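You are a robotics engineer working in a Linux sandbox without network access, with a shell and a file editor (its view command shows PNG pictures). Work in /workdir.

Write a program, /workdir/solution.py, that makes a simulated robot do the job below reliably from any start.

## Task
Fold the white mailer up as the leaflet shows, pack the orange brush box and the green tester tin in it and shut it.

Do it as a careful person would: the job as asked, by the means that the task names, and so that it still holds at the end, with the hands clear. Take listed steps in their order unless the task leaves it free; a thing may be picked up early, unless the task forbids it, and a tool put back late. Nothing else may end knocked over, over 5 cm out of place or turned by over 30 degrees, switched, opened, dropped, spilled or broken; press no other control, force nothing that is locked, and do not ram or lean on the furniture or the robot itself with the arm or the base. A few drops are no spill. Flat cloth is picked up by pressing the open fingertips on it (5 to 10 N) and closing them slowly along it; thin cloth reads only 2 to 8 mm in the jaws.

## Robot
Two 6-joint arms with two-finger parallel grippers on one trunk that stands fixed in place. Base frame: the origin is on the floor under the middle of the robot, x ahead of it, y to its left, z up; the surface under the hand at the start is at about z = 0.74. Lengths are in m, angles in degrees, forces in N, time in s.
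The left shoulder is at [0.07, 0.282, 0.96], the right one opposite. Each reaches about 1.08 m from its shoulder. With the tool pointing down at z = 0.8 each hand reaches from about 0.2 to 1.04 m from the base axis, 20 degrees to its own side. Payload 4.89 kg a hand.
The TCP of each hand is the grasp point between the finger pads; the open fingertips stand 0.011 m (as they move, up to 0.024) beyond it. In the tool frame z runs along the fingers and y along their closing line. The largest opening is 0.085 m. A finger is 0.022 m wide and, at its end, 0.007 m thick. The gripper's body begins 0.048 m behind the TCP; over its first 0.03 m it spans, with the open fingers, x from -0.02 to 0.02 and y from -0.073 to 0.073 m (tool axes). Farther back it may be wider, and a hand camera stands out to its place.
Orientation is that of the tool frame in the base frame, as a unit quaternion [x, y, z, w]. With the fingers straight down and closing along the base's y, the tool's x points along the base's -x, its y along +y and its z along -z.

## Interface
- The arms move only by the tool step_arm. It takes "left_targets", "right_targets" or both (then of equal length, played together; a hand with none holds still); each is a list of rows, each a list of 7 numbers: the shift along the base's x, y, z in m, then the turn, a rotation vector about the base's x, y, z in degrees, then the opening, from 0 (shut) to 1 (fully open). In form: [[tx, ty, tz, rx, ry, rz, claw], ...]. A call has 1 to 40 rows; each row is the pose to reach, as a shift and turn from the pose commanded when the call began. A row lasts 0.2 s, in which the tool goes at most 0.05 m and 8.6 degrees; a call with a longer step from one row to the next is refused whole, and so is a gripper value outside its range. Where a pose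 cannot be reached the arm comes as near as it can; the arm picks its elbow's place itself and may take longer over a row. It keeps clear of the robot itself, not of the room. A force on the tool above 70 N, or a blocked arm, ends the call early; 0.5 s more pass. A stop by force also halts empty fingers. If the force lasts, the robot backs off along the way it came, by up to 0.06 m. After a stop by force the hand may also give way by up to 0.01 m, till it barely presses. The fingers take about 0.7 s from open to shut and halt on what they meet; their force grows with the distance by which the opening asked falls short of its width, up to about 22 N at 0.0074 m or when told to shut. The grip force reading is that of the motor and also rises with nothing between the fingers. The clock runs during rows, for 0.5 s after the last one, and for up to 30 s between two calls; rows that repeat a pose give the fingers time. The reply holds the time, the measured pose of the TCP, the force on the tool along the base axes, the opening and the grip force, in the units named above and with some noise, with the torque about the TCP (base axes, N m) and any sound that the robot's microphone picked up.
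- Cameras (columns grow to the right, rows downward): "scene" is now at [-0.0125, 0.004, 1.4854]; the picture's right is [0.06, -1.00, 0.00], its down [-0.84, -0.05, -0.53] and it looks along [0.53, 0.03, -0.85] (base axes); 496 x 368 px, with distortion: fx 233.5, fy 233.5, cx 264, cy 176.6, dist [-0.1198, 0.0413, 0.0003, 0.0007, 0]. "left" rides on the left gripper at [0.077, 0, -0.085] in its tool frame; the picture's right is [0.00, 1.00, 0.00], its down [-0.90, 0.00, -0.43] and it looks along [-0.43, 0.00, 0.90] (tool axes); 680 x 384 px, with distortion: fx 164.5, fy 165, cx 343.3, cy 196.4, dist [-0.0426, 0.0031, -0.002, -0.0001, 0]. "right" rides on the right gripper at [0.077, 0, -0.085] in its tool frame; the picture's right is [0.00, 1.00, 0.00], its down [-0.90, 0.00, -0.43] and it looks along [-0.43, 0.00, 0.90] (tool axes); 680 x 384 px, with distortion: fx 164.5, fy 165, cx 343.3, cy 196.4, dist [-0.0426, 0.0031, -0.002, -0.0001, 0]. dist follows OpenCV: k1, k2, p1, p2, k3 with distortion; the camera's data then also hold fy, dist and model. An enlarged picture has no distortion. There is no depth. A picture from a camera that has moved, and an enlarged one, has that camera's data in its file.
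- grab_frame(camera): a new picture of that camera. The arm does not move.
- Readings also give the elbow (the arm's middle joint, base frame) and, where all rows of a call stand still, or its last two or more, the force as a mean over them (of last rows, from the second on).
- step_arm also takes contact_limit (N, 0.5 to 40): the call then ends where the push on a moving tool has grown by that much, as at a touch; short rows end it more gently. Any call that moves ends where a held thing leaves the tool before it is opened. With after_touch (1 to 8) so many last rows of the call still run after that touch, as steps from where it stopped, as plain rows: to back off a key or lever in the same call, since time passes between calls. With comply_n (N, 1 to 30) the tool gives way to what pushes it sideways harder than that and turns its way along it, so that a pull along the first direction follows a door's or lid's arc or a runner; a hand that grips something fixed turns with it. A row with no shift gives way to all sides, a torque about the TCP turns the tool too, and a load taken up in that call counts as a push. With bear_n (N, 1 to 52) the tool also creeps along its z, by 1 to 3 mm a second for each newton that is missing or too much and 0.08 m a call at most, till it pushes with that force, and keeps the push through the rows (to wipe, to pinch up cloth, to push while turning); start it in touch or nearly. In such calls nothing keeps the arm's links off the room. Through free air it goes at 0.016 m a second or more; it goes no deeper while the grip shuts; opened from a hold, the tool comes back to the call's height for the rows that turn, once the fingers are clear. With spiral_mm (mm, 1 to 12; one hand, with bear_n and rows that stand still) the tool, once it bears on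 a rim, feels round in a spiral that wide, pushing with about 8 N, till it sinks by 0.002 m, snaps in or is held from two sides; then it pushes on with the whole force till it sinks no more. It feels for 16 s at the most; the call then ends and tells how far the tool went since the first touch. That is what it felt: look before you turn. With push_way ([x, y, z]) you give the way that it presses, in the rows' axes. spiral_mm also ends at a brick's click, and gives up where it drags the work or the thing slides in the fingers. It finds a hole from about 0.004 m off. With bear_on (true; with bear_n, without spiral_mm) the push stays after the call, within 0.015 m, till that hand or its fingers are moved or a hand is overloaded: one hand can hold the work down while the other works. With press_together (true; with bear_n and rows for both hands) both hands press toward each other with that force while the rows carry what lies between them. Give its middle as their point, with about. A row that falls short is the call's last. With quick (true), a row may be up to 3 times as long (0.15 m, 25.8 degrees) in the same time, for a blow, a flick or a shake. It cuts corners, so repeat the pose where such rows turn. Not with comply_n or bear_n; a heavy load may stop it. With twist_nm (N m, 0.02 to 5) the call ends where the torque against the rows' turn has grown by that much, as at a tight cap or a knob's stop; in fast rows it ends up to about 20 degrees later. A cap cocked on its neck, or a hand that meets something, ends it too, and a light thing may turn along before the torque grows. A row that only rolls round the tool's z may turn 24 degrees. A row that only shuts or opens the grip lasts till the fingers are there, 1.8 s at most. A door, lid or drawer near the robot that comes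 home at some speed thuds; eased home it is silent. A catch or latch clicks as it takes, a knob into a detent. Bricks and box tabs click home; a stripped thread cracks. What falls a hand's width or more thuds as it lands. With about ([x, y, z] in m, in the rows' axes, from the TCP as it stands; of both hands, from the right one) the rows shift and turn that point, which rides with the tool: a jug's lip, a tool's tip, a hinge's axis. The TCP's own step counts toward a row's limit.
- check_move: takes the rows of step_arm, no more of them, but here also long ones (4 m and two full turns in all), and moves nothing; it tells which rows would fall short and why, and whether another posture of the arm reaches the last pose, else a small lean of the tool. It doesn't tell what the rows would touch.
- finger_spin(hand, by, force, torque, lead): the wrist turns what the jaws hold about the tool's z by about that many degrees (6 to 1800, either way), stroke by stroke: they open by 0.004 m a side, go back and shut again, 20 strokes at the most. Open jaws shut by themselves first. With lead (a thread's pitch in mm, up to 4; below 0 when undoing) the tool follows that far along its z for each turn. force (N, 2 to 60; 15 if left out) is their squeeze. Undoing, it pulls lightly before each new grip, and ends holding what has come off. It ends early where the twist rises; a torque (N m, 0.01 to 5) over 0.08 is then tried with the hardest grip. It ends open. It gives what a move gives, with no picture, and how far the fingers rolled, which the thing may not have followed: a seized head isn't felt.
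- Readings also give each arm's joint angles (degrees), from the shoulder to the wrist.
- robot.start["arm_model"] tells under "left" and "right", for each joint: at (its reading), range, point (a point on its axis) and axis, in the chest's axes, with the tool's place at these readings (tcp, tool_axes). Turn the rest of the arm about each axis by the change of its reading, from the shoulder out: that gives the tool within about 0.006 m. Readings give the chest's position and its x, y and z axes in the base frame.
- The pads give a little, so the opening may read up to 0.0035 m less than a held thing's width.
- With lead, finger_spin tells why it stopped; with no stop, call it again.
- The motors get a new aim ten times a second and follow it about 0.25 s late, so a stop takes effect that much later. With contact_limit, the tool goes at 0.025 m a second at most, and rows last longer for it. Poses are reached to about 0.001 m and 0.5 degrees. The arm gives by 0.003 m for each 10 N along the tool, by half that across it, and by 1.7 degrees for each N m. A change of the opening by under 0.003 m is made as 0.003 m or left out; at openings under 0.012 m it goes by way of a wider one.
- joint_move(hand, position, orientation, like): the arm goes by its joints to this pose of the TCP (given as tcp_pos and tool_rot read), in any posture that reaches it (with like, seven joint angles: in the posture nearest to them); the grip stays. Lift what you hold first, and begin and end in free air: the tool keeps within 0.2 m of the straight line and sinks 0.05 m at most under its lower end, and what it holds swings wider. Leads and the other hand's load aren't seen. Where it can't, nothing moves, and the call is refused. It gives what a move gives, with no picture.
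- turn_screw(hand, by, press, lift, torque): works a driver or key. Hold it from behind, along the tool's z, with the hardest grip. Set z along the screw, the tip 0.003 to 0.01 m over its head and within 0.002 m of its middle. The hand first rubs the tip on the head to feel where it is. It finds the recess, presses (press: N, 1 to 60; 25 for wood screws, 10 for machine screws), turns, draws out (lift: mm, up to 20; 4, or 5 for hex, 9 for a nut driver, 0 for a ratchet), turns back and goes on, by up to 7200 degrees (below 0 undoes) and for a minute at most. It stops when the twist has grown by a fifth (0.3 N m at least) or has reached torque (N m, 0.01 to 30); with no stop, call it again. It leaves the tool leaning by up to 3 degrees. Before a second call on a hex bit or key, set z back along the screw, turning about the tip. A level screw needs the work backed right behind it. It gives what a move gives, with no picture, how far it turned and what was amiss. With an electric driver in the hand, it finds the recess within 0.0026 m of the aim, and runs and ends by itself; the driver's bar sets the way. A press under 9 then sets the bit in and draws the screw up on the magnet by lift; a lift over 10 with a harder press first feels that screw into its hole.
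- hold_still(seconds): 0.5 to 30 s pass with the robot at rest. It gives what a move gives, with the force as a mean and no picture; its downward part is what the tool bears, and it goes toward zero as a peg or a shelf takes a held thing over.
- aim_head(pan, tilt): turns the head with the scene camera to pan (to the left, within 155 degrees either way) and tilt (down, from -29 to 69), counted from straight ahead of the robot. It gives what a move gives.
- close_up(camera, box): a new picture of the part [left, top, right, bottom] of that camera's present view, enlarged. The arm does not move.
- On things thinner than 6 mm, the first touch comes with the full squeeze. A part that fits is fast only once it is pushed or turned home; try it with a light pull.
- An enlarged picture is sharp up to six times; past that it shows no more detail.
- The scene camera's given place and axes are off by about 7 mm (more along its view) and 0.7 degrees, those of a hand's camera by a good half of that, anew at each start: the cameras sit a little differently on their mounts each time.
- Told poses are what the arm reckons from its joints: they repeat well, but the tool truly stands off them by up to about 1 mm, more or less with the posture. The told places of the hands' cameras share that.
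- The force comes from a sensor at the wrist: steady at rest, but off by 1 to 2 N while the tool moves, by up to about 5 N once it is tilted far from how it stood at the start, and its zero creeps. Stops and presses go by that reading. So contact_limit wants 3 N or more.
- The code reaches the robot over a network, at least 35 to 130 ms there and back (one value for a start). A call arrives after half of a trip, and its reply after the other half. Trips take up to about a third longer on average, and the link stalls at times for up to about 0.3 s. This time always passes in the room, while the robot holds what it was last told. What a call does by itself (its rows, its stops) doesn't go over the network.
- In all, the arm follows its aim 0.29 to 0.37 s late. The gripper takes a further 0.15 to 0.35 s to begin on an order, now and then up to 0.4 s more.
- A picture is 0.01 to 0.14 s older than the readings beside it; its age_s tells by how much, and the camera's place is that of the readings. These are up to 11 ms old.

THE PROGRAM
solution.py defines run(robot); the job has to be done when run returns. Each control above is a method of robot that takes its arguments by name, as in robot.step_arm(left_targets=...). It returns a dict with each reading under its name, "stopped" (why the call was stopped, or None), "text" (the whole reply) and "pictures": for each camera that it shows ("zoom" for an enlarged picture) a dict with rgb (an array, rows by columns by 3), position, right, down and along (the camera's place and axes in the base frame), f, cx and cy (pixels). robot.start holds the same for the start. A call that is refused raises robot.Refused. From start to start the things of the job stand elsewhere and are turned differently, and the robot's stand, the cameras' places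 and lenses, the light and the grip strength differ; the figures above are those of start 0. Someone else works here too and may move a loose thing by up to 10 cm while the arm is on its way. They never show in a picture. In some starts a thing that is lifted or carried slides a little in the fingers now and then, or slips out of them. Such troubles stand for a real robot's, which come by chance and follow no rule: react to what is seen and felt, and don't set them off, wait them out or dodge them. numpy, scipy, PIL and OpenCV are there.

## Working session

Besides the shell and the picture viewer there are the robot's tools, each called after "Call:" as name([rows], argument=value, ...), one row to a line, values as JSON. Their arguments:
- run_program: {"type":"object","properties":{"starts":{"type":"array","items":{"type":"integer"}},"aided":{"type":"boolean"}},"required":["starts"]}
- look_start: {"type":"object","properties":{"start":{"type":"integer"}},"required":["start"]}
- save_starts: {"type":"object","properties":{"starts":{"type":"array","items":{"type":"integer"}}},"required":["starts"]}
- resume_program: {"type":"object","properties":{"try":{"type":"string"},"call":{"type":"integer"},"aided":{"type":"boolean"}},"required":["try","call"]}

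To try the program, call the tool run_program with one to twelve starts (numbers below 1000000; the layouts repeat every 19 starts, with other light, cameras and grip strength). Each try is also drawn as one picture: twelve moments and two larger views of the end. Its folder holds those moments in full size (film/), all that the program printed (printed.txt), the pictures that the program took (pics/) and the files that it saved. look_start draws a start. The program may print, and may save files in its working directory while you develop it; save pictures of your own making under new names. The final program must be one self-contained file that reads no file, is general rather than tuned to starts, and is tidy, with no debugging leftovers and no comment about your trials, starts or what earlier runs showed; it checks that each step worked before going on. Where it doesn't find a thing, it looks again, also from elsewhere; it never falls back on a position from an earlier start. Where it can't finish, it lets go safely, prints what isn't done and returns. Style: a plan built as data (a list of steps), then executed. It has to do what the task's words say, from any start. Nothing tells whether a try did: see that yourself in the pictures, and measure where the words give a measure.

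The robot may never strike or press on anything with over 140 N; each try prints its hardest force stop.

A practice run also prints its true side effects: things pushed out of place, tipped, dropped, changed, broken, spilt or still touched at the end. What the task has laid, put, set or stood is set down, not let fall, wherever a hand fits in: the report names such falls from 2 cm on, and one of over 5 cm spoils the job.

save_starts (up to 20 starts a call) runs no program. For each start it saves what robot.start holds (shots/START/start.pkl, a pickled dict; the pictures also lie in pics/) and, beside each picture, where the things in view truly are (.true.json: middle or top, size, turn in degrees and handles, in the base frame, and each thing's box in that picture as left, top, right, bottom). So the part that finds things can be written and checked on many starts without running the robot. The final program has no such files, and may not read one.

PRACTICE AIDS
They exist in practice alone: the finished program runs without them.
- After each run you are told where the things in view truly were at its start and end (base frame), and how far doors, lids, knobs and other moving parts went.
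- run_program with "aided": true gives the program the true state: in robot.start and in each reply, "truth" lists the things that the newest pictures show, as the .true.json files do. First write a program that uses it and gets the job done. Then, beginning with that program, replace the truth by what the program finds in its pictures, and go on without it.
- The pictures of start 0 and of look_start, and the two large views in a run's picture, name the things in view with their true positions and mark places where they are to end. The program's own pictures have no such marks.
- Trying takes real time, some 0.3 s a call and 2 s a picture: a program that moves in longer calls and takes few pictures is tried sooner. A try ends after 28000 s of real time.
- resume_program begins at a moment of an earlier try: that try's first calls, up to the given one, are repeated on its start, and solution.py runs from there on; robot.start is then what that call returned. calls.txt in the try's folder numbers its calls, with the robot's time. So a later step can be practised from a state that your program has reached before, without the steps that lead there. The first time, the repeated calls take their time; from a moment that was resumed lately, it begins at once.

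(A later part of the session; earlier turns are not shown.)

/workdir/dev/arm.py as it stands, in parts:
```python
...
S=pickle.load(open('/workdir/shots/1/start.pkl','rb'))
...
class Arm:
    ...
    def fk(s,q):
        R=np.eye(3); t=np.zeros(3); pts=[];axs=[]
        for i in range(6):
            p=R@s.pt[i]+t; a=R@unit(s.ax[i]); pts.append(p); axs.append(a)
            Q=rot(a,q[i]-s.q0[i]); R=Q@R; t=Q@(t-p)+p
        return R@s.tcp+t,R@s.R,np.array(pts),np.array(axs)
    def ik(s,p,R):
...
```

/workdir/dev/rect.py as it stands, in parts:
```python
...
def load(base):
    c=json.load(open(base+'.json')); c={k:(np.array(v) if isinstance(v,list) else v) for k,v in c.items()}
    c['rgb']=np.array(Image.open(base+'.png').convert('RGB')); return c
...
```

```bash
cd /workdir/dev; cat st4.py st5.py; cat model.py; cat arm.py
```

```text
def pick(g,h,name,cams,w,tv,z):
    t=g.truth[name]; c=g.B.T@(np.array(t['centre'])*1000-g.o); a=t['yaw']-math.degrees(math.atan2(g.B[1,0],g.B[0,0])) if 'brush' in name else 0
    a=(a+90)%180-90
    R=rot([0,0,1],a)@tool(0,tv,cams); P=Pose([c[0],c[1],z],R,w)
    clear(g,h,130); g.go(**{h:[Pose([SIDE[h]*240,-40,130],g.at(h).R,w),P.by([0,0,130-z]),P.by([0,0,30])]}); g.go(**{h:P},step=8)
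    return P
def pack(g):
    h='right'; P=pick(g,h,'orange brush box',0,60,0,6)
    g.go(**{h:[P.by(w=28)]*5}); g.state('grip','r'); g.cmd[h]=(*g.cmd[h][:2],28)
    z=g.meas(h).p[2]; print('z',z,g.at(h).p)
    P=g.at(h); Q=Pose([0,-11,P.p[2]+1.6],tool(0,0,0),28)
    g.go(**{h:[P.by([0,0,90]),Q.by([230,-40,90]),Q.by([0,-40,90]),Q.by([0,0,70]),Q.by([0,0,14])]},step=20); g.snap((0,0,30),130,'above')
    g.go(**{h:Q.by([0,0,-2])},step=2,contact_limit=3); g.state('set','r'); g.snap((0,0,30),130,'set')
    P=g.at(h).by([0,0,0.5],w=40); g.go(**{h:[P]*4}); g.state('open','r')
    g.go(**{h:[P.by([0,0,60]),P.by([0,-30,90])]},step=10); g.snap((0,0,30),130,'left')
    R=tool(0,-20,-90); P=Pose([0,28,9],R,50)
    g.go(**{h:[Pose([0,-40,100],R,50),P.by([0,-10,60]),P]},step=15); g.snap((0,0,30),130,'behind')
    g.go(**{h:P.by([0,-27,0])},step=3); g.state('push','r'); g.snap((0,0,30),130,'pushed')
    g.go(**{h:[P.by([0,-20,0]),P.by([0,-40,100]),P.by([220,-60,130])]})
    h='left'; P=pick(g,h,'green tester tin',-90,80,-15,8)
    g.go(**{h:[P.by(w=48)]*5}); g.state('grip','l')
    P=g.at(h); Q=Pose([0,21,P.p[2]+1.6],P.R,48)
    g.go(**{h:[P.by([0,0,90]),Q.by([-230,-50,90]),Q.by([0,-50,90]),Q.by([0,0,60]),Q.by([0,0,8])]},step=20); g.snap((0,0,30),130,'above')
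    g.go(**{h:Q.by([0,0,-2])},step=2,contact_limit=3); g.state('set','l')
    P=g.at(h).by([0,0,0.5],w=66); g.go(**{h:[P]*4})
    g.go(**{h:[P.by([0,-5,50]),P.by([0,-40,100]),P.by([-220,-60,130])]},step=20); g.snap((0,0,30),130,'packed')
def wing_pose(th):
    t=math.radians(th); e=np.array([math.cos(t),-math.sin(t),0]); n=np.array([math.sin(t),math.cos(t),0])
    return touch(rot([0,0,1],np.interp(th,[0,60,150,175],[12,0,-35,-45]))@tool(np.interp(th,[120,175],[50,57]),0,-90),0,np.array([77.5,54,90])+30*e,n)
def flap_pose(b,u=25):
    t=math.radians(b); e=np.array([0,-math.sin(t),math.cos(t)]); n=np.array([0,e[2],-e[1]])
    return touch(tool(40,np.interp(b,[0,60],[15,0]),-90),0,np.array([u,53.5,158.5])+34*e,n)
def lid_grip2(h,a=90,w=0):
    return mir(Pose([55,53.5,112],tool(45,0,0),w).turned([1,0,0],a-90,[0,53.5,0.8]),SIDE[h])
def fold_flap(g,h,top=105):
    k=SIDE[h]; M=lambda P:mir(P,k); P=M(flap_pose(-25))
    g.go(**{h:[Pose([k*200,-20,230],P.R),P.by([k*60,0,45]),P]},step=20)
    g.go(**{h:[M(flap_pose(b)) for b in [*range(0,top,15),top]]},step=5); g.state('flap')
    g.r.hold_still(seconds=6); g.snap((0,30,120),150,'over')
    g.go(**{h:[M(flap_pose(b)) for b in range(90,29,-15)]+[M(flap_pose(30)).by([k*130,0,20])]},step=10); g.snap((0,30,120),150,'rest')
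def fold_wing(g,h,top=155):
    k=SIDE[h]; M=lambda P:mir(P,k); P=M(wing_pose(-25))
    g.go(**{h:[Pose([k*200,0,150],P.R),P.by([k*70,0,30]),P]},step=20)
    g.go(**{h:[M(wing_pose(b)) for b in [*range(0,top,15),top]]},step=5); g.state('wing')
    g.r.hold_still(seconds=6); g.snap((k*40,30,100),150,'over')
    g.go(**{h:[M(wing_pose(b)) for b in range(135,59,-15)]+[M(wing_pose(60)).by([k*100,0,40])]},step=10); g.snap((0,30,120),150,'rest')
def knee(psi,b,r):
    a=math.radians(psi); c=math.radians(psi+b)
    return np.array([0,53.5-104.5*math.sin(a)-r*math.sin(c),54+104.5*math.cos(a)+r*math.cos(c)]),np.array([0,math.cos(c),math.sin(c)])
def shut_pose(psi,b,r=24,w=70,tv=0):
    C,n=knee(psi,b,r); R=tool(0,tv,0)
    return Pose(C+n*0.8+np.array([0,w/2*math.cos(math.radians(tv)),-w/2*math.sin(math.radians(tv))]),R,w)
def backstop(h): return mir(touch(rot([0,0,1],16)@tool(60,0,-90),0,[10,53.5,32],[0,1,0]),SIDE[h])
def shut_pose(psi,b,r=24,w=70,tv=0):
    C,n=knee(psi,b,r)
    return touch(tool(0,tv,0),w,C,n,1)
def shut(g):
    S=backstop('left'); h='right'
    g.go(left=[Pose([-200,60,150],S.R),S.by([-120,35,40]),S.by([0,15,0]),S.by([0,1,0])],step=20)
    P=shut_pose(0,50); g.go(right=[Pose([130,-60,230],P.R,70),P.by([0,0,50]),P],step=20)
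    for A in (((0,65),(8,72),(15,75)),((22,78),(30,82)),((38,88),(45,94)),((50,99),(55,104)),((59,107),(62,108)),((67,107),),((72,104),)):
        g.go(right=[shut_pose(*a) for a in A],step=4); g.state(str(A[-1])); g.snap((0,0,70),130,'')
    P=g.at(h).by([0,-7.5,0],w=85)
    g.go(right=[P]*3); g.state('open'); g.snap((0,0,60),130,'')
    P=Pose([0,P.p[1],55.5],P.R,85); g.go(right=P,step=2); g.state('down'); g.snap((0,0,60),130,'')
    g.r.hold_still(seconds=6); leave(g,h,[0,0,40]); g.snap((0,0,60),130,'let go')
def hold_front(g,h):
    k=SIDE[h]; G=mir(Pose([25,-53.5,25],tool(15,0,0),24),k)
    g.go(**{h:[G.by([k*150,-30,80]),G.by([0,-10,70]),G.by([0,0,40]),G]},step=20); g.go(**{h:[G.by(w=0)]*5})
def free_front(g,h):
    g.go(**{h:[g.at(h).by(w=24)]*3}); leave(g,h,[0,0,45]); g.go(**{h:[g.at(h).by([0,-25,20]),g.at(h).by([SIDE[h]*170,-30,70])]})
def _sym(half): return half+[(-u,v) for u,v in reversed(half)]
def _panels():
    P={'floor':(None,None,None,[(85.8,-53.5),(85.8,53.5),(-85.8,53.5),(-85.8,-53.5)]),
       'front':('floor',(0,-53.5),(0,-1),_sym([(83.3,-53.5),(83.3,-106.7),(11,-106.7),(8,-99),(0,-95.7)])),
       'back':('floor',(0,53.5),(0,1),_sym([(83.3,53.5),(83.3,107.5)])),
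       'lid':('back',(0,107.5),(0,1),_sym([(77.3,107.5),(77.3,212)])),
       'tuck':('lid',(0,212),(0,1),_sym([(72.7,212),(72.7,238),(70,248),(63,256),(52,260)]))}
    for s,k in (('L',-1),('R',1)):
        m=lambda pts,f=1:[(k*u,f*v) for u,v in pts]
        ear=[(83.4,55.3),(128,55.3),(132,59),(132,89.5),(107.5,103.6),(83.4,105.3)]
        P[s+'fear']=('front',(k*83.4,0),(k,0),m(ear,-1)); P[s+'bear']=('back',(k*83.4,0),(k,0),m(ear))
        P[s+'outer']=('floor',(k*85.8,0),(k,0),m([(85.8,-54),(139.8,-54),(139.8,54),(85.8,54)]))
        P[s+'top']=(s+'outer',(k*139.8,0),(k,0),m([(139.8,-51),(144.6,-51),(144.6,51),(139.8,51)]))
        P[s+'inner']=(s+'top',(k*144.6,0),(k,0),m([(144.6,-51),(195.5,-48),(195.5,48),(144.6,51)]))
        P[s+'wing']=('lid',(k*77.5,0),(k,0),m([(77.5,109),(92,112),(105,121),(115,137),(122,165),(122,190),(77.5,205)]))
    return P
PANELS=_panels()
def fold(A):
    T={}
    for n,(par,h,d,_) in PANELS.items():
        if par is None: T[n]=(np.eye(3),np.zeros(3)); continue
        Q=rot([d[1],-d[0],0],A.get(n,0)); c=np.array([*h,0.8]); R,t=T[par]
        T[n]=(R@Q,R@(c-Q@c)+t)
    return T
import pickle,numpy as np,math
from scipy.spatial.transform import Rotation as Rot
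exec(open('/workdir/dev/lib1.py').read())
S=pickle.load(open('/workdir/shots/1/start.pkl','rb'))
IDX=[0,1,3,4,5,6]
class Arm:
    def __init__(s,h):
        m=S['arm_model'][h]; s.h=h
        s.q0=np.array(m['at'])[IDX]; s.pt=np.array(m['point'])[IDX]*1000+[0,0,960]; s.ax=np.array(m['axis'])[IDX]
        s.tcp=np.array(m['tcp'])*1000+[0,0,960]; s.R=Rot.from_matrix(np.array(m['tool_axes']).T).as_matrix(); s.q=s.q0.copy(); s.rng=np.array(m['range'])[IDX]
    def fk(s,q):
        R=np.eye(3); t=np.zeros(3); pts=[];axs=[]
        for i in range(6):
            p=R@s.pt[i]+t; a=R@unit(s.ax[i]); pts.append(p); axs.append(a)
            Q=rot(a,q[i]-s.q0[i]); R=Q@R; t=Q@(t-p)+p
        return R@s.tcp+t,R@s.R,np.array(pts),np.array(axs)
    def ik(s,p,R):
        p0,R0,_,_=s.fk(s.q); rv=Rot.from_matrix(R@R0.T).as_rotvec(); n=int(max(np.linalg.norm(rv)/0.15,np.linalg.norm(p-p0)/50))+1
        for j in range(1,n+1):
            pt=p0+(p-p0)*j/n; Rt=Rot.from_rotvec(rv*j/n).as_matrix()@R0
            for it in range(12):
                pc,Rc,pts,axs=s.fk(s.q)
                e=np.r_[(pt-pc)/300,Rot.from_matrix(Rt@Rc.T).as_rotvec()]
                if np.abs(e).max()<1e-4: break
                J=np.vstack([np.cross(axs,pc-pts).T/300,axs.T])
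                s.q=s.q+np.degrees(np.linalg.solve(J.T@J+1e-4*np.eye(6),J.T@e))
        return s.q
    def caps(s):
        p,R,pts,axs=s.fk(s.q); z=R[:,2]; wc=p-z*242; w1=pts[4]; d=unit(wc-w1)
        return {'w3':(wc-z*20,wc+z*90,42),'w2':(w1-d*20,wc,42),'w1':(pts[3]+unit(pts[3]-w1)*20,w1,42),'fore':(pts[2],pts[3],42),'upper':(pts[1],pts[2]+(pts[1]-pts[0]),58)}
def show(h,P,o=(425,33,740),yaw=-86,tag=''):
    A=Arm(h); B=rot([0,0,1],yaw); R=B@P.R; p=np.array(o)+B@P.p-R[:,2]*reach(P.w)
    q=A.ik(p,R); c=A.caps()
    low=min(((min(a[2],b[2])-r-740,k,(a if a[2]<b[2] else b)[:2]) for k,(a,b,r) in c.items() if k!='w3'),key=lambda t:t[0])
    allp=np.array([x for k in ('w3','w2','w1') for x in c[k][:2]])
    print(tag,h,'q',np.round(q),'low %.0f %s'%low[:2],np.round(low[2]),'x %.0f..%.0f'%(allp[:,0].min()-42,allp[:,0].max()+42), 'LIMIT' if ((q<A.rng[:,0])|(q>A.rng[:,1])).any() else '')
if __name__=='__main__':
    for az in (0,-10,-20,-30):
        for t in (50,58,65):
            show('right',Pose([130,235,12],lean(az,t)),tag='%d %d'%(az,t))
    show('right',Pose([150,172,8.5],tool(50,0,-90)))
    for az in (0,-15,-30):
      show('right',Pose([210,0,8.5],lean(az,50)),tag='side %d'%az)
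      show('left',Pose([-210,0,8.5],lean(180-az,50)),tag='side %d'%az)
```

```bash
cd /workdir/dev; cat e.py; cat mk.sh calls.sh mont.py rect.py top.py coll.py hand.py; ls ../runs; ls ../shots/0 ../shots/0/pics; cat ../shots/0/pics/000_scene.true.json | head -c 6000
```

```text
import pickle
def run(robot):
    g=Rig(robot); g.frame(0,0,-90); out=[]
    print(robot.start['arm_model']['left'])
    O={'vert':tool(0,0,-90),'vert0':tool(0,0,0),'vertback':tool(0,0,90),'grip15':tool(15,0,0),'grip25':tool(25,0,0),'lid45':tool(45,0,0),'ear40':tool(40,0,-90),'w50':tool(50,0,-90),'fwd20':tool(0,-20,-90),'wedge':lean(0,65,180),'back35':lean(60,35),'wing':rot([0,0,1],-45)@tool(57,0,-90)}
    for h in ('right','left'):
        k=SIDE[h]
        for n,R in O.items():
            for u in (-150,-50,50,150,250):
                z=100 if n in('lid45','wing') else 10
                path=[mir(Pose([u,600,150],R),k)]+[mir(Pose([u,v,z],R),k) for v in range(560,175,-10)]
                r=g.rows({h:path},1e9,1e9)
                try: t=robot.check_move(**{h+'_targets':g.rel(h,r[h])})
                except robot.Refused as e: t={'text':'REFUSED '+str(e)}
                out.append((h,n,u,z,[(p,R_) for p,R_,w in r[h]],{a:b for a,b in t.items() if a not in('pictures','truth')}))
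    pickle.dump(out,open('survey.pkl','wb')); print(out[1][-1])
#!/bin/bash
cd /workdir/dev; cat "$@" > ../solution.py; python3 -m py_compile ../solution.py
#!/bin/bash
d=$(ls -d /workdir/runs/$1* | tail -1); echo $d; grep -v step_arm $d/calls.txt | awk '{printf "%s(%s) ",$1,substr($4,1,1)}'; echo; tail -1 $d/calls.txt
import sys,glob,os
from PIL import Image,ImageDraw
run=sys.argv[1]
if run=='last': run=sorted(glob.glob('/workdir/runs/*'))[-1]
else: run=glob.glob('/workdir/runs/'+run+'*')[0]
fs=[f for f in sorted(glob.glob(run+'/pics/*.png')) if not os.path.basename(f).startswith('000')]
sel=sys.argv[2] if len(sys.argv)>2 else ':'
cols=int(sys.argv[3]) if len(sys.argv)>3 else 3
W=int(sys.argv[4]) if len(sys.argv)>4 else 496
if ':' in sel: fs=eval('fs[%s]'%sel)
else: fs=[fs[int(i)] for i in sel.split(',')]
ims=[Image.open(f).convert('RGB') for f in fs]
ims=[im.resize((W,int(im.height*W/im.width)),Image.LANCZOS) for im in ims]
rows=[ims[i:i+cols] for i in range(0,len(ims),cols)]
M=Image.new('RGB',(W*min(cols,len(ims)),sum(max(i.height for i in r) for r in rows))); y=0;k=0
for r in rows:
    for j,im in enumerate(r):
        ImageDraw.Draw(im).text((3,3),os.path.basename(fs[k])[:-4],fill=(255,255,0)); k+=1
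        M.paste(im,(j*W,y))
    y+=max(i.height for i in r)
M.save('/workdir/pics/m.png'); print(run,len(fs),M.size)
import json,numpy as np,cv2,sys,math
from PIL import Image
def load(base):
    c=json.load(open(base+'.json')); c={k:(np.array(v) if isinstance(v,list) else v) for k,v in c.items()}
    c['rgb']=np.array(Image.open(base+'.png').convert('RGB')); return c
def project(cam,P):
    q=P-cam['position']
    x,y,z=q@cam['right'],q@cam['down'],q@cam['along']; x=x/z; y=y/z
    if cam.get('dist') is not None:
        k1,k2,p1,p2,k3=cam['dist']; r2=x*x+y*y; f=1+k1*r2+k2*r2*r2+k3*r2**3
        x,y=x*f+2*p1*x*y+p2*(r2+2*x*x),y*f+p1*(r2+2*y*y)+2*p2*x*y
    return np.stack([cam['cx']+cam['f']*x,cam['cy']+cam.get('fy',cam['f'])*y],-1)
def rectify(cam,o,yaw,ur,vr,s,z=741.7):
    u,v=np.meshgrid(np.arange(ur[0],ur[1],1/s),np.arange(vr[1],vr[0],-1/s))
    a=math.radians(yaw)
    P=np.stack([o[0]+u*math.cos(a)-v*math.sin(a),o[1]+u*math.sin(a)+v*math.cos(a),0*u+z],-1)/1000
    q=project(cam,P).astype(np.float32)
    h,w=cam['rgb'].shape[:2]
    ok=(q[...,0]>1)&(q[...,0]<w-2)&(q[...,1]>1)&(q[...,1]<h-2)
    return cv2.remap(cam['rgb'],q[...,0],q[...,1],cv2.INTER_CUBIC),ok
from rect import *
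ims=[]
for i in range(19):
    c=load('../shots/%d/pics/000_scene'%i); T=json.load(open('../shots/%d/pics/000_scene.true.json'%i))['things']
    s=0.25; im,ok=rectify(c,(0,0),-90,(-600,600),(100,1050),s); im=np.ascontiguousarray(im)
    px=lambda x,y:(int((-y*1000+600)*s),int((1050-x*1000)*s))
    for x in (.3,.5,.7): cv2.line(im,px(x,.6),px(x,-.6),(0,255,255),1)
    cv2.line(im,px(.1,0),px(1.05,0),(0,255,255),1)
    o=[]
    for t in T:
        if 'leaflet' in t['name']:
            a=math.radians(t['yaw']); R=np.array([[math.cos(a),-math.sin(a)],[math.sin(a),math.cos(a)]])
            q=[px(*(np.array(t['centre'][:2])+R@(np.array(t['size'][:2])*d/2))) for d in ((1,1),(1,-1),(-1,-1),(-1,1))]
            cv2.polylines(im,[np.array(q)],True,(255,0,0),1)
        if t['name'] in('white mailer','mailer leaflet'): o.append((t['name'][:7],t['centre'][:2],t['yaw']))
    print(i,sorted(o))
    cv2.putText(im,str(i),(3,14),0,.5,(255,255,0),1); ims.append(im)
ims.append(0*im)
Image.fromarray(np.vstack([np.hstack(ims[r*5:r*5+5]) for r in range(4)])).save('../pics/m.png')
exec(open('/workdir/dev/lib1.py').read()); exec(open('/workdir/dev/model.py').read())
def boxpts(x,y,s,d=2.0):
    g=[np.linspace(a,b,max(2,int(abs(b-a)/d)+1)) for a,b in (x,y,s)]
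    return np.stack(np.meshgrid(*g),-1).reshape(-1,3)
def bar(a,b,r,x):
    t=np.linspace(0,1,25)[:,None]; c=np.array(a)*(1-t)+np.array(b)*t; an=np.linspace(0,6.28,12)
    c=(c[:,None]+r*np.stack([np.cos(an),np.sin(an)],-1)).reshape(-1,2)
    return np.vstack([np.c_[np.full(len(c),xx),c] for xx in np.linspace(-x,x,9)])
def hand(w):
    y=w/2; sb=reach(w)+79; H={}
    for k,n in ((1,'+'),(-1,'-')):
        m=np.array([1,k,1])
        H['tip'+n]=np.vstack([boxpts((-11,11),(y,y+7),(2,8),1),boxpts((-9,9),(y,y+7),(0,2),1)])*m
        H['pad'+n]=np.vstack([boxpts((-11,11),(y,y+7),(8,38)),boxpts((-7.5,7.5),(y+7,y+12.5),(7,38))])*m
        dr=(56+6*w/85,90+10*w/85)
        H['link'+n]=np.vstack([bar((y+7.5,45),(y+25,50),5.5,13.5),bar((y+7.5,45),(12.7,sb),6,18),bar((y+25,50),dr,6,11)])*m
    an=np.linspace(0,6.28,60)
    H['body']=np.vstack([boxpts((-13,13),(-18,18),(sb-28,sb-15),3),boxpts((-13,13),(-42,42),(sb-5,sb+25),3)]+[np.c_[r*np.cos(an),r*np.sin(an),0*an+s] for s in np.arange(sb+25,sb+190,4) for r in (20,38)])
    H['block']=boxpts((-55,-32),(-16,16),(sb+6,sb+43),3); H['cam']=np.vstack([boxpts((64,96),(-14,14),(sb+6,sb+43),3),boxpts((38,64),(-5,5),(sb+28,sb+48),3)])
    return {n:p*[1,1,-1] for n,p in H.items()}
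def polyd(P,poly):
    poly=np.array(poly,float); a=poly; b=np.roll(poly,-1,0); e=b-a
    t=np.clip(((P[:,None]-a)*e).sum(-1)/np.maximum((e*e).sum(-1),1e-9),0,1); d=np.linalg.norm(P[:,None]-a-t[...,None]*e,axis=-1).min(1)
    c=((a[:,1]>P[:,None,1])!=(b[:,1]>P[:,None,1]))&(P[:,None,0]<e[:,0]*(P[:,None,1]-a[:,1])/np.where(e[:,1]==0,1e-9,e[:,1])+a[:,0])
    return np.where(c.sum(1)%2==1,0,d)
def near(P,A,lim=3,skip=()):
    T=fold(A); out=[]
    for n,pts in hand(P.w).items():
        X=P.p+pts@P.R.T
        if X[:,2].min()<lim: out.append('%s/table %.0f'%(n,X[:,2].min()))
        for pn,(R,t) in T.items():
            if pn in skip: continue
            L=(X-t)@R-[0,0,0.8]; m=np.abs(L[:,2])<lim+1
            if not m.any(): continue
            d=(np.hypot(polyd(L[m,:2],PANELS[pn][3]),L[m,2])-0.8).min()
            if d<lim: out.append('%s/%s %.1f'%(n,pn,d))
    return ' '.join(out)
def two(P,Q):
    from scipy.spatial import cKDTree
    a=np.vstack([P.p+x@P.R.T for x in hand(P.w).values()]); b=np.vstack([Q.p+x@Q.R.T for x in hand(Q.w).values()])
    return round(float(cKDTree(a).query(b[::5])[0].min()))
import pickle,glob
from rect import *
out=pickle.load(open(glob.glob('../runs/023*/**/hand.pkl',recursive=True)[0],'rb')); ims=[]
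for i,(cam,p,R) in enumerate(out):
    s=2.2; a,b=np.meshgrid(np.arange(-110,110,1/s),np.arange(300,-20,-1/s))
    P=(p+a[...,None]*R[:,0 if i==0 else 1]-b[...,None]*R[:,2])/1000
    q=project(cam,P).astype(np.float32); im=cv2.remap(cam['rgb'],q[...,0],q[...,1],cv2.INTER_CUBIC)
    im=np.clip(255*(im/255.)**0.55,0,255).astype(np.uint8)
    for x in range(-100,101,20):
        cv2.line(im,(int((x+110)*s),0),(int((x+110)*s),im.shape[0]),(0,160,255) if x else (255,0,0),1); cv2.putText(im,str(x),(int((x+110)*s)+1,12),0,.35,(255,0,0),1)
    for y in range(0,300,20):
        cv2.line(im,(0,int((300-y)*s)),(im.shape[1],int((300-y)*s)),(0,160,255),1); cv2.putText(im,str(y),(0,int((300-y)*s)-2),0,.35,(255,0,0),1)
    ims.append(im)
Image.fromarray(np.hstack(ims)).save('../pics/m.png')
002_start0
003_start1
004_start1
005_start1
006_start1
007_start1
008_start1
009_start1
010_start1
011_start1
012_start1
013_start1
014_start1
015_start1
016_start1
017_start1
018_start1
019_start1
020_start1
021_start1
022_start1
023_start1
024_start1
025_start1
026_start1
027_start1
028_start1
029_start1
030_start1
031_start1
032_start1
033_start1
034_start1
035_start1
036_start1
037_start1
038_start1
039_start1
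040_start1
041_start1
042_start1
043_start1
../shots/0:
pics
start.pkl

../shots/0/pics:
000_left.json
000_left.png
000_left.true.json
000_right.json
000_right.png
000_right.true.json
000_scene.json
000_scene.png
000_scene.true.json
{"time_s": 0.0, "things": [{"name": "white mailer", "centre": [0.388, 0.047, 0.741], "size": [0.171, 0.107, 0.002], "yaw": -97.0, "tilt": 0, "foot_top_z": [0.74, 0.742], "box": [230, 176, 283, 210]}, {"name": "orange brush box", "centre": [0.485, -0.24, 0.748], "size": [0.115, 0.034, 0.016], "yaw": -40.0, "tilt": 0, "foot_top_z": [0.74, 0.756], "box": [321, 160, 346, 186]}, {"name": "white mailer inside", "top": [0.392, 0.047, 0.742], "size": [0.132, 0.081], "yaw": -97.0}, {"name": "green tester tin", "centre": [0.537, 0.221, 0.748], "size": [0.054, 0.054, 0.017], "yaw": 90.0, "tilt": 0, "foot_top_z": [0.74, 0.757], "box": [208, 150, 222, 163]}, {"name": "white mailer right lid wing", "centre": [0.536, -0.07, 0.741], "handles": [[0.545, -0.09, 0.741]], "moves": "turns", "axis": [-0.99, 0.13, 0.0], "pivot": [0.536, -0.05, 0.741], "now": 0.0, "shut_open": [90.0, 0.0], "box": [283, 151, 297, 171]}, {"name": "white mailer right back ear", "centre": [0.453, -0.069, 0.741], "handles": [[0.447, -0.086, 0.741]], "moves": "turns", "axis": [-0.99, 0.13, 0.0], "pivot": [0.458, -0.046, 0.741], "now": 0.0, "shut_open": [90.0, 0.0], "box": [282, 172, 297, 185]}, {"name": "white mailer left lid wing", "centre": [0.561, 0.123, 0.741], "handles": [[0.575, 0.139, 0.741]], "moves": "turns", "axis": [0.99, -0.13, 0.0], "pivot": [0.556, 0.104, 0.741], "now": 0.0, "shut_open": [90.0, 0.0], "box": [234, 145, 248, 164]}, {"name": "white mailer tuck flap", "centre": [0.622, 0.017, 0.741], "handles": [[0.638, 0.015, 0.741]], "moves": "turns", "axis": [-0.13, -0.99, 0.0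], "pivot": [0.599, 0.02, 0.741], "now": -0.0, "shut_open": [90.0, 0.0], "box": [250, 137, 285, 150]}, {"name": "white mailer lid", "centre": [0.547, 0.027, 0.741], "moves": "turns", "axis": [-0.13, -0.99, 0.0], "pivot": [0.495, 0.033, 0.741], "now": -0.0, "shut_open": [90.0, 0.0], "box": [243, 144, 286, 171]}, {"name": "white mailer right inner wall", "centre": [0.366, -0.122, 0.741], "handles": [[0.364, -0.141, 0.741]], "moves": "turns", "axis": [-0.99, 0.13, 0.0], "pivot": [0.37, -0.096, 0.741], "now": 0.0, "shut_open": [90.0, 0.0], "box": [295, 187, 312, 214]}, {"name": "white mailer right wall top", "centre": [0.37, -0.094, 0.741], "moves": "turns", "axis": [-0.99, 0.13, 0.0], "pivot": [0.37, -0.091, 0.741], "now": 0.0, "shut_open": [90.0, 0.0], "box": [294, 186, 298, 212]}, {"name": "white mailer left back ear", "centre": [0.48, 0.143, 0.741], "handles": [[0.479, 0.161, 0.741]], "moves": "turns", "axis": [0.99, -0.13, 0.0], "pivot": [0.479, 0.12, 0.741], "now": 0.0, "shut_open": [90.0, 0.0], "box": [226, 164, 241, 176]}, {"name": "white mailer right outer wall", "centre": [0.374, -0.065, 0.741], "moves": "turns", "axis": [-0.99, 0.13, 0.0], "pivot": [0.377, -0.038, 0.741], "now": -0.0, "shut_open": [90.0, 0.0], "box": [278, 183, 298, 213]}, {"name": "grey outer cup", "centre": [0.525, -0.435, 0.772], "size": [0.052, 0.052, 0.064], "yaw": -90.0, "tilt": 0, "foot_top_z": [0.74, 0.804], "box": [374, 152, 395, 173]}, {"name": "mailer leaflet", "centre": [0.818, 0.009, 0.873], "size": [0.42, 0.193, 0.265], "yaw": -91.0, "tilt": 0, "foot_top_z": [0.74, 1.005], "box": [220, 47, 330, 128]}, {"name": "white mailer left inner wall", "centre": [0.41, 0.217, 0.741], "handles": [[0.413, 0.236, 0.741]], "moves": "turns", "axis": [0.99, -0.13, 0.0], "pivot": [0.407, 0.191, 0.741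], "now": 0.0, "shut_open": [90.0, 0.0], "box": [200, 173, 222, 198]}]}
```

View /workdir/start0/pics/000_scene.png

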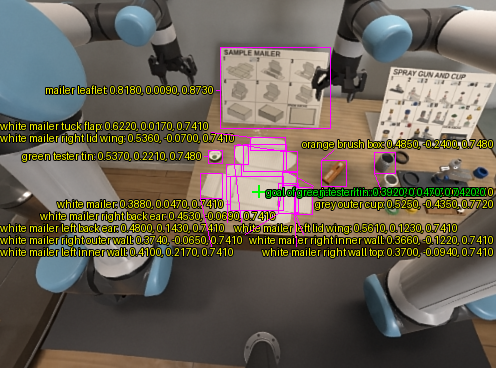

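```bash
cd /workdir/dev; python3 top.py >/dev/null; python3 - <<'E'
import pickle,re
out=pickle.load(open('../runs/043_start1/survey.pkl','rb'))
for h,n,u,z,rows,r in out[:62]:
    print(h,n,u,z,r['text'][:200].replace('\n',' | ') if 'every' not in r['text'] else 'ok')
print(out[0][-1].keys())
E
```

```text
right vert -150 10 ok
right vert -50 10 ok
right vert 50 10 ok
right vert 150 10 ok
right vert 250 10 right hand would fall short: row 32, 33, 34, 35, 36, 37, 38, 39, 40 (row 32: the arm would meet the robot's body; short by 0.012 m and 0.0 degrees; another posture of the arm reaches the last pose)
right vert0 -150 10 right hand would fall short: row 37, 38, 39, 40 (row 37: the arm would meet the robot's body; short by 0.011 m and 0.0 degrees; no clear posture reaches the last pose from here)
right vert0 -50 10 right hand would fall short: row 37, 38, 39, 40 (row 37: the arm would meet the robot's body; short by 0.011 m and 0.0 degrees; no clear posture reaches the last pose from here)
right vert0 50 10 right hand would fall short: row 37, 38, 39, 40 (row 37: the arm would meet the robot's body; short by 0.011 m and 0.0 degrees; no clear posture reaches the last pose from here)
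right vert0 150 10 right hand would fall short: row 37, 38, 39, 40 (row 37: the arm would meet the robot's body; short by 0.011 m and 0.0 degrees; no clear posture reaches the last pose from here)
right vert0 250 10 right hand would fall short: row 32, 33, 34, 35, 36, 37, 38, 39, 40 (row 32: the arm would meet the robot's body; short by 0.012 m and 0.0 degrees; no clear posture reaches the last pose from here)
right vertback -150 10 right hand would fall short: row 1, 2, 3, 4, 5, 6, 7, 8, 9, 10, 11, 12, 13, 14, 15, 16, 17, 18, 19, 20, 21, 22, 23, 24, 25, 26, 27, 28, 29, 30, 31, 32, 33, 34, 35, 36, 37, 38, 39, 40 (row 1: joint 6 a
right vertback -50 10 right hand would fall short: row 1, 2, 3, 4, 5, 6, 7, 8, 9, 10, 11, 12, 13, 14, 15, 16, 17, 18, 19, 20, 21, 22, 23, 24, 25, 26, 27, 28, 29, 30, 31, 32, 33, 34, 35, 36, 37, 38, 39, 40 (row 1: joint 6 a
right vertback 50 10 right hand would fall short: row 1, 2, 3, 4, 5, 6, 7, 8, 9, 10, 11, 12, 13, 14, 15, 16, 17, 18, 19, 20, 21, 22, 23, 24, 25, 26, 27, 28, 29, 30, 31, 32, 33, 34, 35, 36, 37, 38, 39, 40 (row 1: joint 6 a
right vertback 150 10 right hand would fall short: row 1, 2, 3, 4, 5, 6, 7, 8, 9, 10, 11, 12, 13, 14, 15, 16, 17, 18, 19, 20, 21, 22, 23, 24, 25, 26, 27, 28, 29, 30, 31, 32, 33, 34, 35, 36, 37, 38, 39, 40 (row 1: joint 6 a
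right vertback 250 10 right hand would fall short: row 1, 2, 3, 4, 5, 6, 7, 8, 9, 10, 11, 12, 13, 14, 15, 16, 17, 18, 19, 20, 21, 22, 23, 24, 25, 26, 27, 28, 29, 30, 31, 32, 33, 34, 35, 36, 37, 38, 39, 40 (row 1: joint 6 a
right grip15 -150 10 right hand would fall short: row 36, 37, 38, 39, 40 (row 36: the arm would meet the robot's body; short by 0.004 m and 0.0 degrees; no clear posture reaches the last pose from here)
right grip15 -50 10 right hand would fall short: row 36, 37, 38, 39, 40 (row 36: the arm would meet the robot's body; short by 0.004 m and 0.0 degrees; no clear posture reaches the last pose from here)
right grip15 50 10 right hand would fall short: row 36, 37, 38, 39, 40 (row 36: the arm would meet the robot's body; short by 0.004 m and 0.0 degrees; no clear posture reaches the last pose from here)
right grip15 150 10 right hand would fall short: row 34, 35, 36, 37, 38, 39, 40 (row 34: the arm would meet the robot's body; short by 0.01 m and 0.0 degrees; no clear posture reaches the last pose from here)
right grip15 250 10 right hand would fall short: row 27, 28, 29, 30, 31, 32, 33, 34, 35, 36, 37, 38, 39, 40 (row 27: the arm would meet the robot's body; short by 0.005 m and 0.0 degrees; no clear posture reaches the las
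right grip25 -150 10 right hand would fall short: row 35, 36, 37, 38, 39, 40 (row 35: the arm would meet the robot's body; short by 0.005 m and 0.0 degrees; no clear posture reaches the last pose from here)
right grip25 -50 10 right hand would fall short: row 35, 36, 37, 38, 39, 40 (row 35: the arm would meet the robot's body; short by 0.006 m and 0.0 degrees; no clear posture reaches the last pose from here)
right grip25 50 10 right hand would fall short: row 35, 36, 37, 38, 39, 40 (row 35: the arm would meet the robot's body; short by 0.006 m and 0.0 degrees; no clear posture reaches the last pose from here)
right grip25 150 10 right hand would fall short: row 30, 31, 32, 33, 34, 35, 36, 37, 38, 39, 40 (row 30: the arm would meet the robot's body; short by 0.011 m and 0.0 degrees; no clear posture reaches the last pose from 
right grip25 250 10 right hand would fall short: row 26, 27, 28, 29, 30, 31, 32, 33, 34, 35, 36, 37, 38, 39, 40 (row 26: the arm would meet the robot's body; short by 0.01 m and 0.0 degrees; no clear posture reaches the 
right lid45 -150 100 ok
right lid45 -50 100 ok
right lid45 50 100 right hand would fall short: row 32, 33, 34, 35, 36, 37, 38, 39, 40 (row 32: the arm would meet the robot's body; short by 0.005 m and 0.0 degrees; another posture of the arm reaches the last pose)
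right lid45 150 100 right hand would fall short: row 28, 29, 30, 31, 32, 33, 34, 35, 36, 37, 38, 39, 40 (row 28: the arm would meet the robot's body; short by 0.006 m and 0.0 degrees; no clear posture reaches the last po
right lid45 250 100 right hand would fall short: row 29, 30, 31, 32, 33, 34, 35, 36, 37, 38, 39, 40 (row 29: the arm would meet the robot's body; short by 0.006 m and 0.0 degrees; no clear posture reaches the last pose f
right ear40 -150 10 ok
right ear40 -50 10 ok
right ear40 50 10 right hand would fall short: row 33, 34, 35, 36, 37, 38, 39, 40 (row 33: the arm would meet the robot's body; short by 0.006 m and 0.0 degrees; no clear posture reaches the last pose from here; it doe
right ear40 150 10 right hand would fall short: row 26, 27, 28, 29, 30, 31, 32, 33, 34, 35, 36, 37, 38, 39, 40 (row 26: the arm would meet the robot's body; short by 0.004 m and 0.0 degrees; no clear posture reaches the
right ear40 250 10 right hand would fall short: row 25, 26, 27, 28, 29, 30, 31, 32, 33, 34, 35, 36, 37, 38, 39, 40 (row 25: the arm would meet the robot's body; short by 0.006 m and 0.0 degrees; no clear posture reaches
right w50 -150 10 right hand would fall short: row 35, 36, 37, 38, 39, 40 (row 35: the arm would meet the robot's body; short by 0.01 m and 0.0 degrees; no clear posture reaches the last pose from here; it does with th
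right w50 -50 10 right hand would fall short: row 40 (row 40: the arm would meet the robot's body; short by 0.004 m and 0.0 degrees; no clear posture reaches the last pose from here; it does with the tool turned by [-
right w50 50 10 right hand would fall short: row 31, 32, 33, 34, 35, 36, 37, 38, 39, 40 (row 31: the arm would meet the robot's body; short by 0.006 m and 0.0 degrees; no clear posture reaches the last pose from here
right w50 150 10 right hand would fall short: row 26, 27, 28, 29, 30, 31, 32, 33, 34, 35, 36, 37, 38, 39, 40 (row 26: the arm would meet the robot's body; short by 0.009 m and 0.0 degrees; no clear posture reaches the
right w50 250 10 right hand would fall short: row 26, 27, 28, 29, 30, 31, 32, 33, 34, 35, 36, 37, 38, 39, 40 (row 26: the arm would meet the robot's body; short by 0.006 m and 0.0 degrees; no clear posture reaches the
right fwd20 -150 10 right hand would fall short: row 39, 40 (row 39: the arm would meet the robot's body; short by 0.006 m and 0.0 degrees; no clear posture reaches the last pose from here)
right fwd20 -50 10 right hand would fall short: row 39, 40 (row 39: the arm would meet the robot's body; short by 0.006 m and 0.0 degrees; no clear posture reaches the last pose from here)
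right fwd20 50 10 right hand would fall short: row 39, 40 (row 39: the arm would meet the robot's body; short by 0.006 m and 0.0 degrees; no clear posture reaches the last pose from here)
right fwd20 150 10 right hand would fall short: row 36, 37, 38, 39, 40 (row 36: the arm would meet the robot's body; short by 0.012 m and 0.0 degrees; no clear posture reaches the last pose from here)
right fwd20 250 10 right hand would fall short: row 21, 22, 23, 24, 25, 26, 27, 28, 29, 30, 31, 32, 33, 34, 35, 36, 37, 38, 39, 40 (row 21: the arm would meet the robot's body; short by 0.004 m and 0.0 degrees; no clear
right wedge -150 10 right hand would fall short: row 32, 33, 34, 35, 36, 37, 38, 39, 40 (row 32: the arm would meet the robot's body; short by 0.005 m and 0.0 degrees; no clear posture reaches the last pose from here)
right wedge -50 10 right hand would fall short: row 29, 30, 31, 32, 33, 34, 35, 36, 37, 38, 39, 40 (row 29: the arm would meet the robot's body; short by 0.011 m and 0.0 degrees; no clear posture reaches the last pose f
right wedge 50 10 right hand would fall short: row 26, 27, 28, 29, 30, 31, 32, 33, 34, 35, 36, 37, 38, 39, 40 (row 26: the arm would meet the robot's body; short by 0.005 m and 0.0 degrees; no clear posture reaches the
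right wedge 150 10 right hand would fall short: row 27, 28, 29, 30, 31, 32, 33, 34, 35, 36, 37, 38, 39, 40 (row 27: the arm would meet the robot's body; short by 0.008 m and 0.0 degrees; no clear posture reaches the las
right wedge 250 10 right hand would fall short: row 29, 30, 31, 32, 33, 34, 35, 36, 37, 38, 39, 40 (row 29: the arm would meet the robot's body; short by 0.004 m and 0.0 degrees; no clear posture reaches the last pose f
right back35 -150 10 right hand would fall short: row 40 (row 40: the arm would meet the robot's body; short by 0.01 m and 0.0 degrees; no clear posture reaches the last pose from here; it does with the tool turned by [-2
right back35 -50 10 right hand would fall short: row 40 (row 40: the arm would meet the robot's body; short by 0.01 m and 0.0 degrees; no clear posture reaches the last pose from here; it does with the tool turned by [-2
right back35 50 10 right hand would fall short: row 40 (row 40: the arm would meet the robot's body; short by 0.01 m and 0.0 degrees; no clear posture reaches the last pose from here; it does with the tool turned by [-2
right back35 150 10 right hand would fall short: row 40 (row 40: the arm would meet the robot's body; short by 0.01 m and 0.0 degrees; no clear posture reaches the last pose from here; it does with the tool turned by [-2
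right back35 250 10 right hand would fall short: row 40 (row 40: the arm would meet the robot's body; short by 0.01 m and 0.0 degrees; no clear posture reaches the last pose from here; it does with the tool turned by [-2
right wing -150 100 ok
right wing -50 100 ok
right wing 50 100 right hand would fall short: row 26, 27, 28, 29, 30, 31, 32, 33, 34, 35, 36, 37, 38, 39, 40 (row 26: the arm would meet the robot's body; short by 0.008 m and 0.0 degrees; no clear posture reaches the
right wing 150 100 right hand would fall short: row 14, 15, 16, 17, 18, 19, 20, 21, 22, 23, 24, 25, 26, 27, 28, 29, 30, 31, 32, 33, 34, 35, 36, 37, 38, 39, 40 (row 14: the arm would meet the robot's body; short by 0.004
right wing 250 100 right hand would fall short: row 10, 11, 12, 13, 14, 15, 16, 17, 18, 19, 20, 21, 22, 23, 24, 25, 26, 27, 28, 29, 30, 31, 32, 33, 34, 35, 36, 37, 38, 39, 40 (row 10: the arm would meet the robot's body
left vert -150 10 ok
left vert -50 10 ok
dict_keys(['stopped', 'text', 'every row is in reach'])
```

View /workdir/pics/m.png

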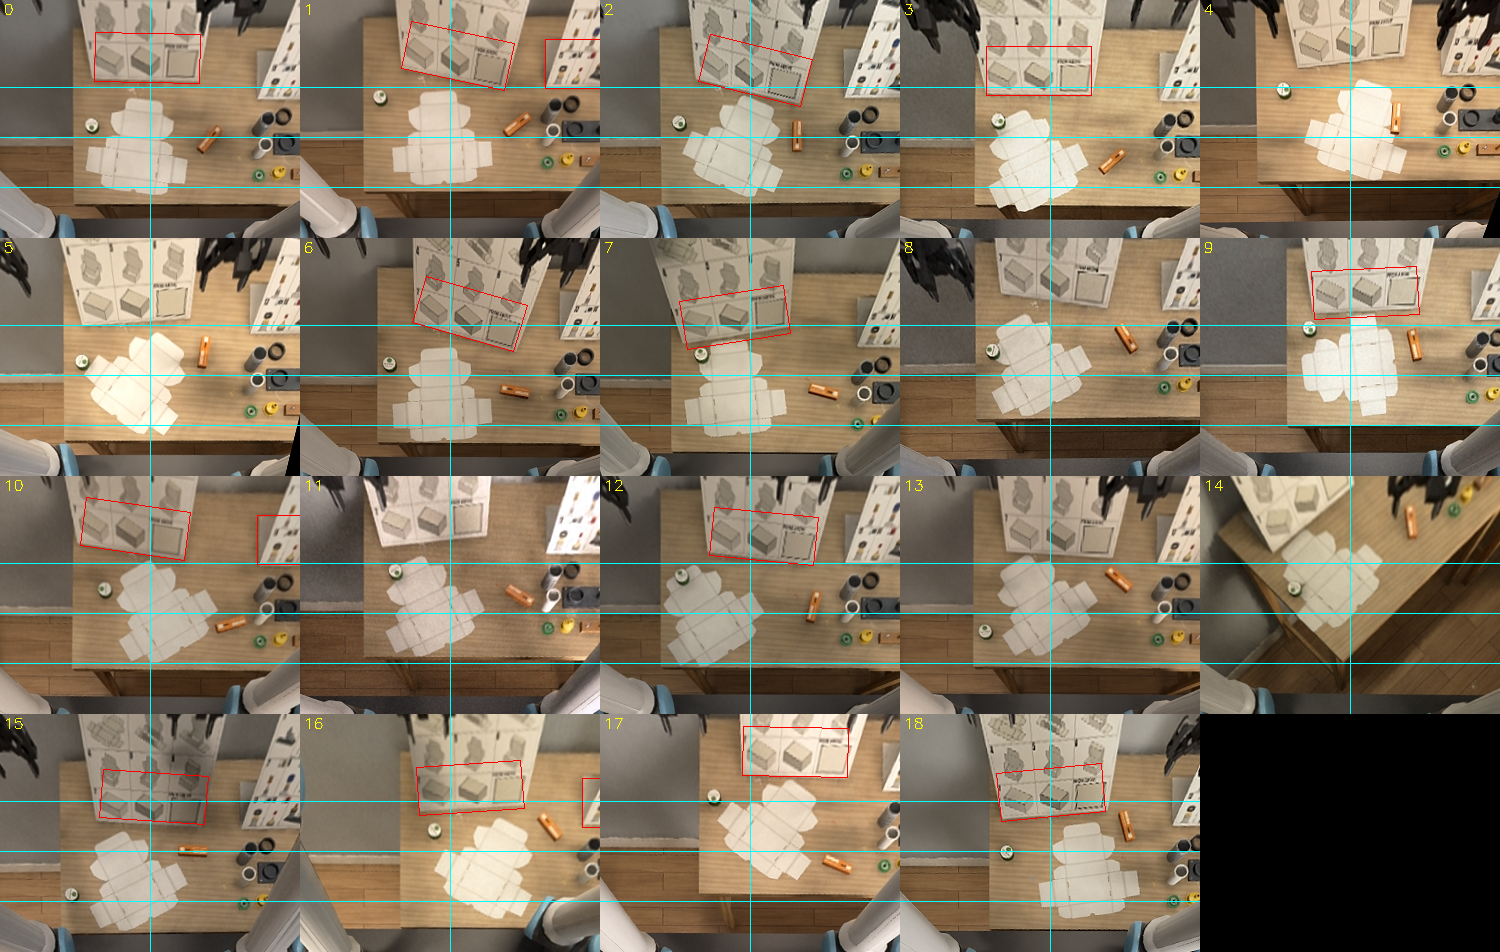

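```bash
cd /workdir/dev; cat > sv.py <<'E'
import pickle,re
exec(open('arm.py').read().split("if __name__")[0])
out=pickle.load(open('../runs/043_start1/survey.pkl','rb'))
print({k:np.round(v,3).tolist() for k,v in S['arm_model']['right'].items() if not isinstance(v,str)})
for h,n,u,z,rows,r in out:
    m=re.search(r'\(row (\d+): ([^;]*)',r['text'])
    if not m or n=='vertback' or h=='left' and u not in (50,250): continue
    i=int(m.group(1))-1
    A=Arm(h)
    for p,R in rows[:i+1:4]+[rows[i]]: q=A.ik(p,R)
    p,R,pts,axs=A.fk(q); wc=p-R[:,2]*242; cam=p+R@[80,0,-100]
    print(h[0],n,u,m.group(2)[18:30],'tcp',np.round(p),'wc',np.round(wc),'w1',np.round(pts[4]),'el2',np.round(pts[3]),'q',np.round(q))
E
python3 sv.py
```

```text
Traceback (most recent call last):
  File "/workdir/dev/sv.py", line 4, in <module>
    print({k:np.round(v,3).tolist() for k,v in S['arm_model']['right'].items() if not isinstance(v,str)})
             ~~~~~~~~^^^^^
numpy._core._exceptions._UFuncOutputCastingError: Cannot cast ufunc 'multiply' output from dtype('float64') to dtype('bool') with casting rule 'same_kind'
```

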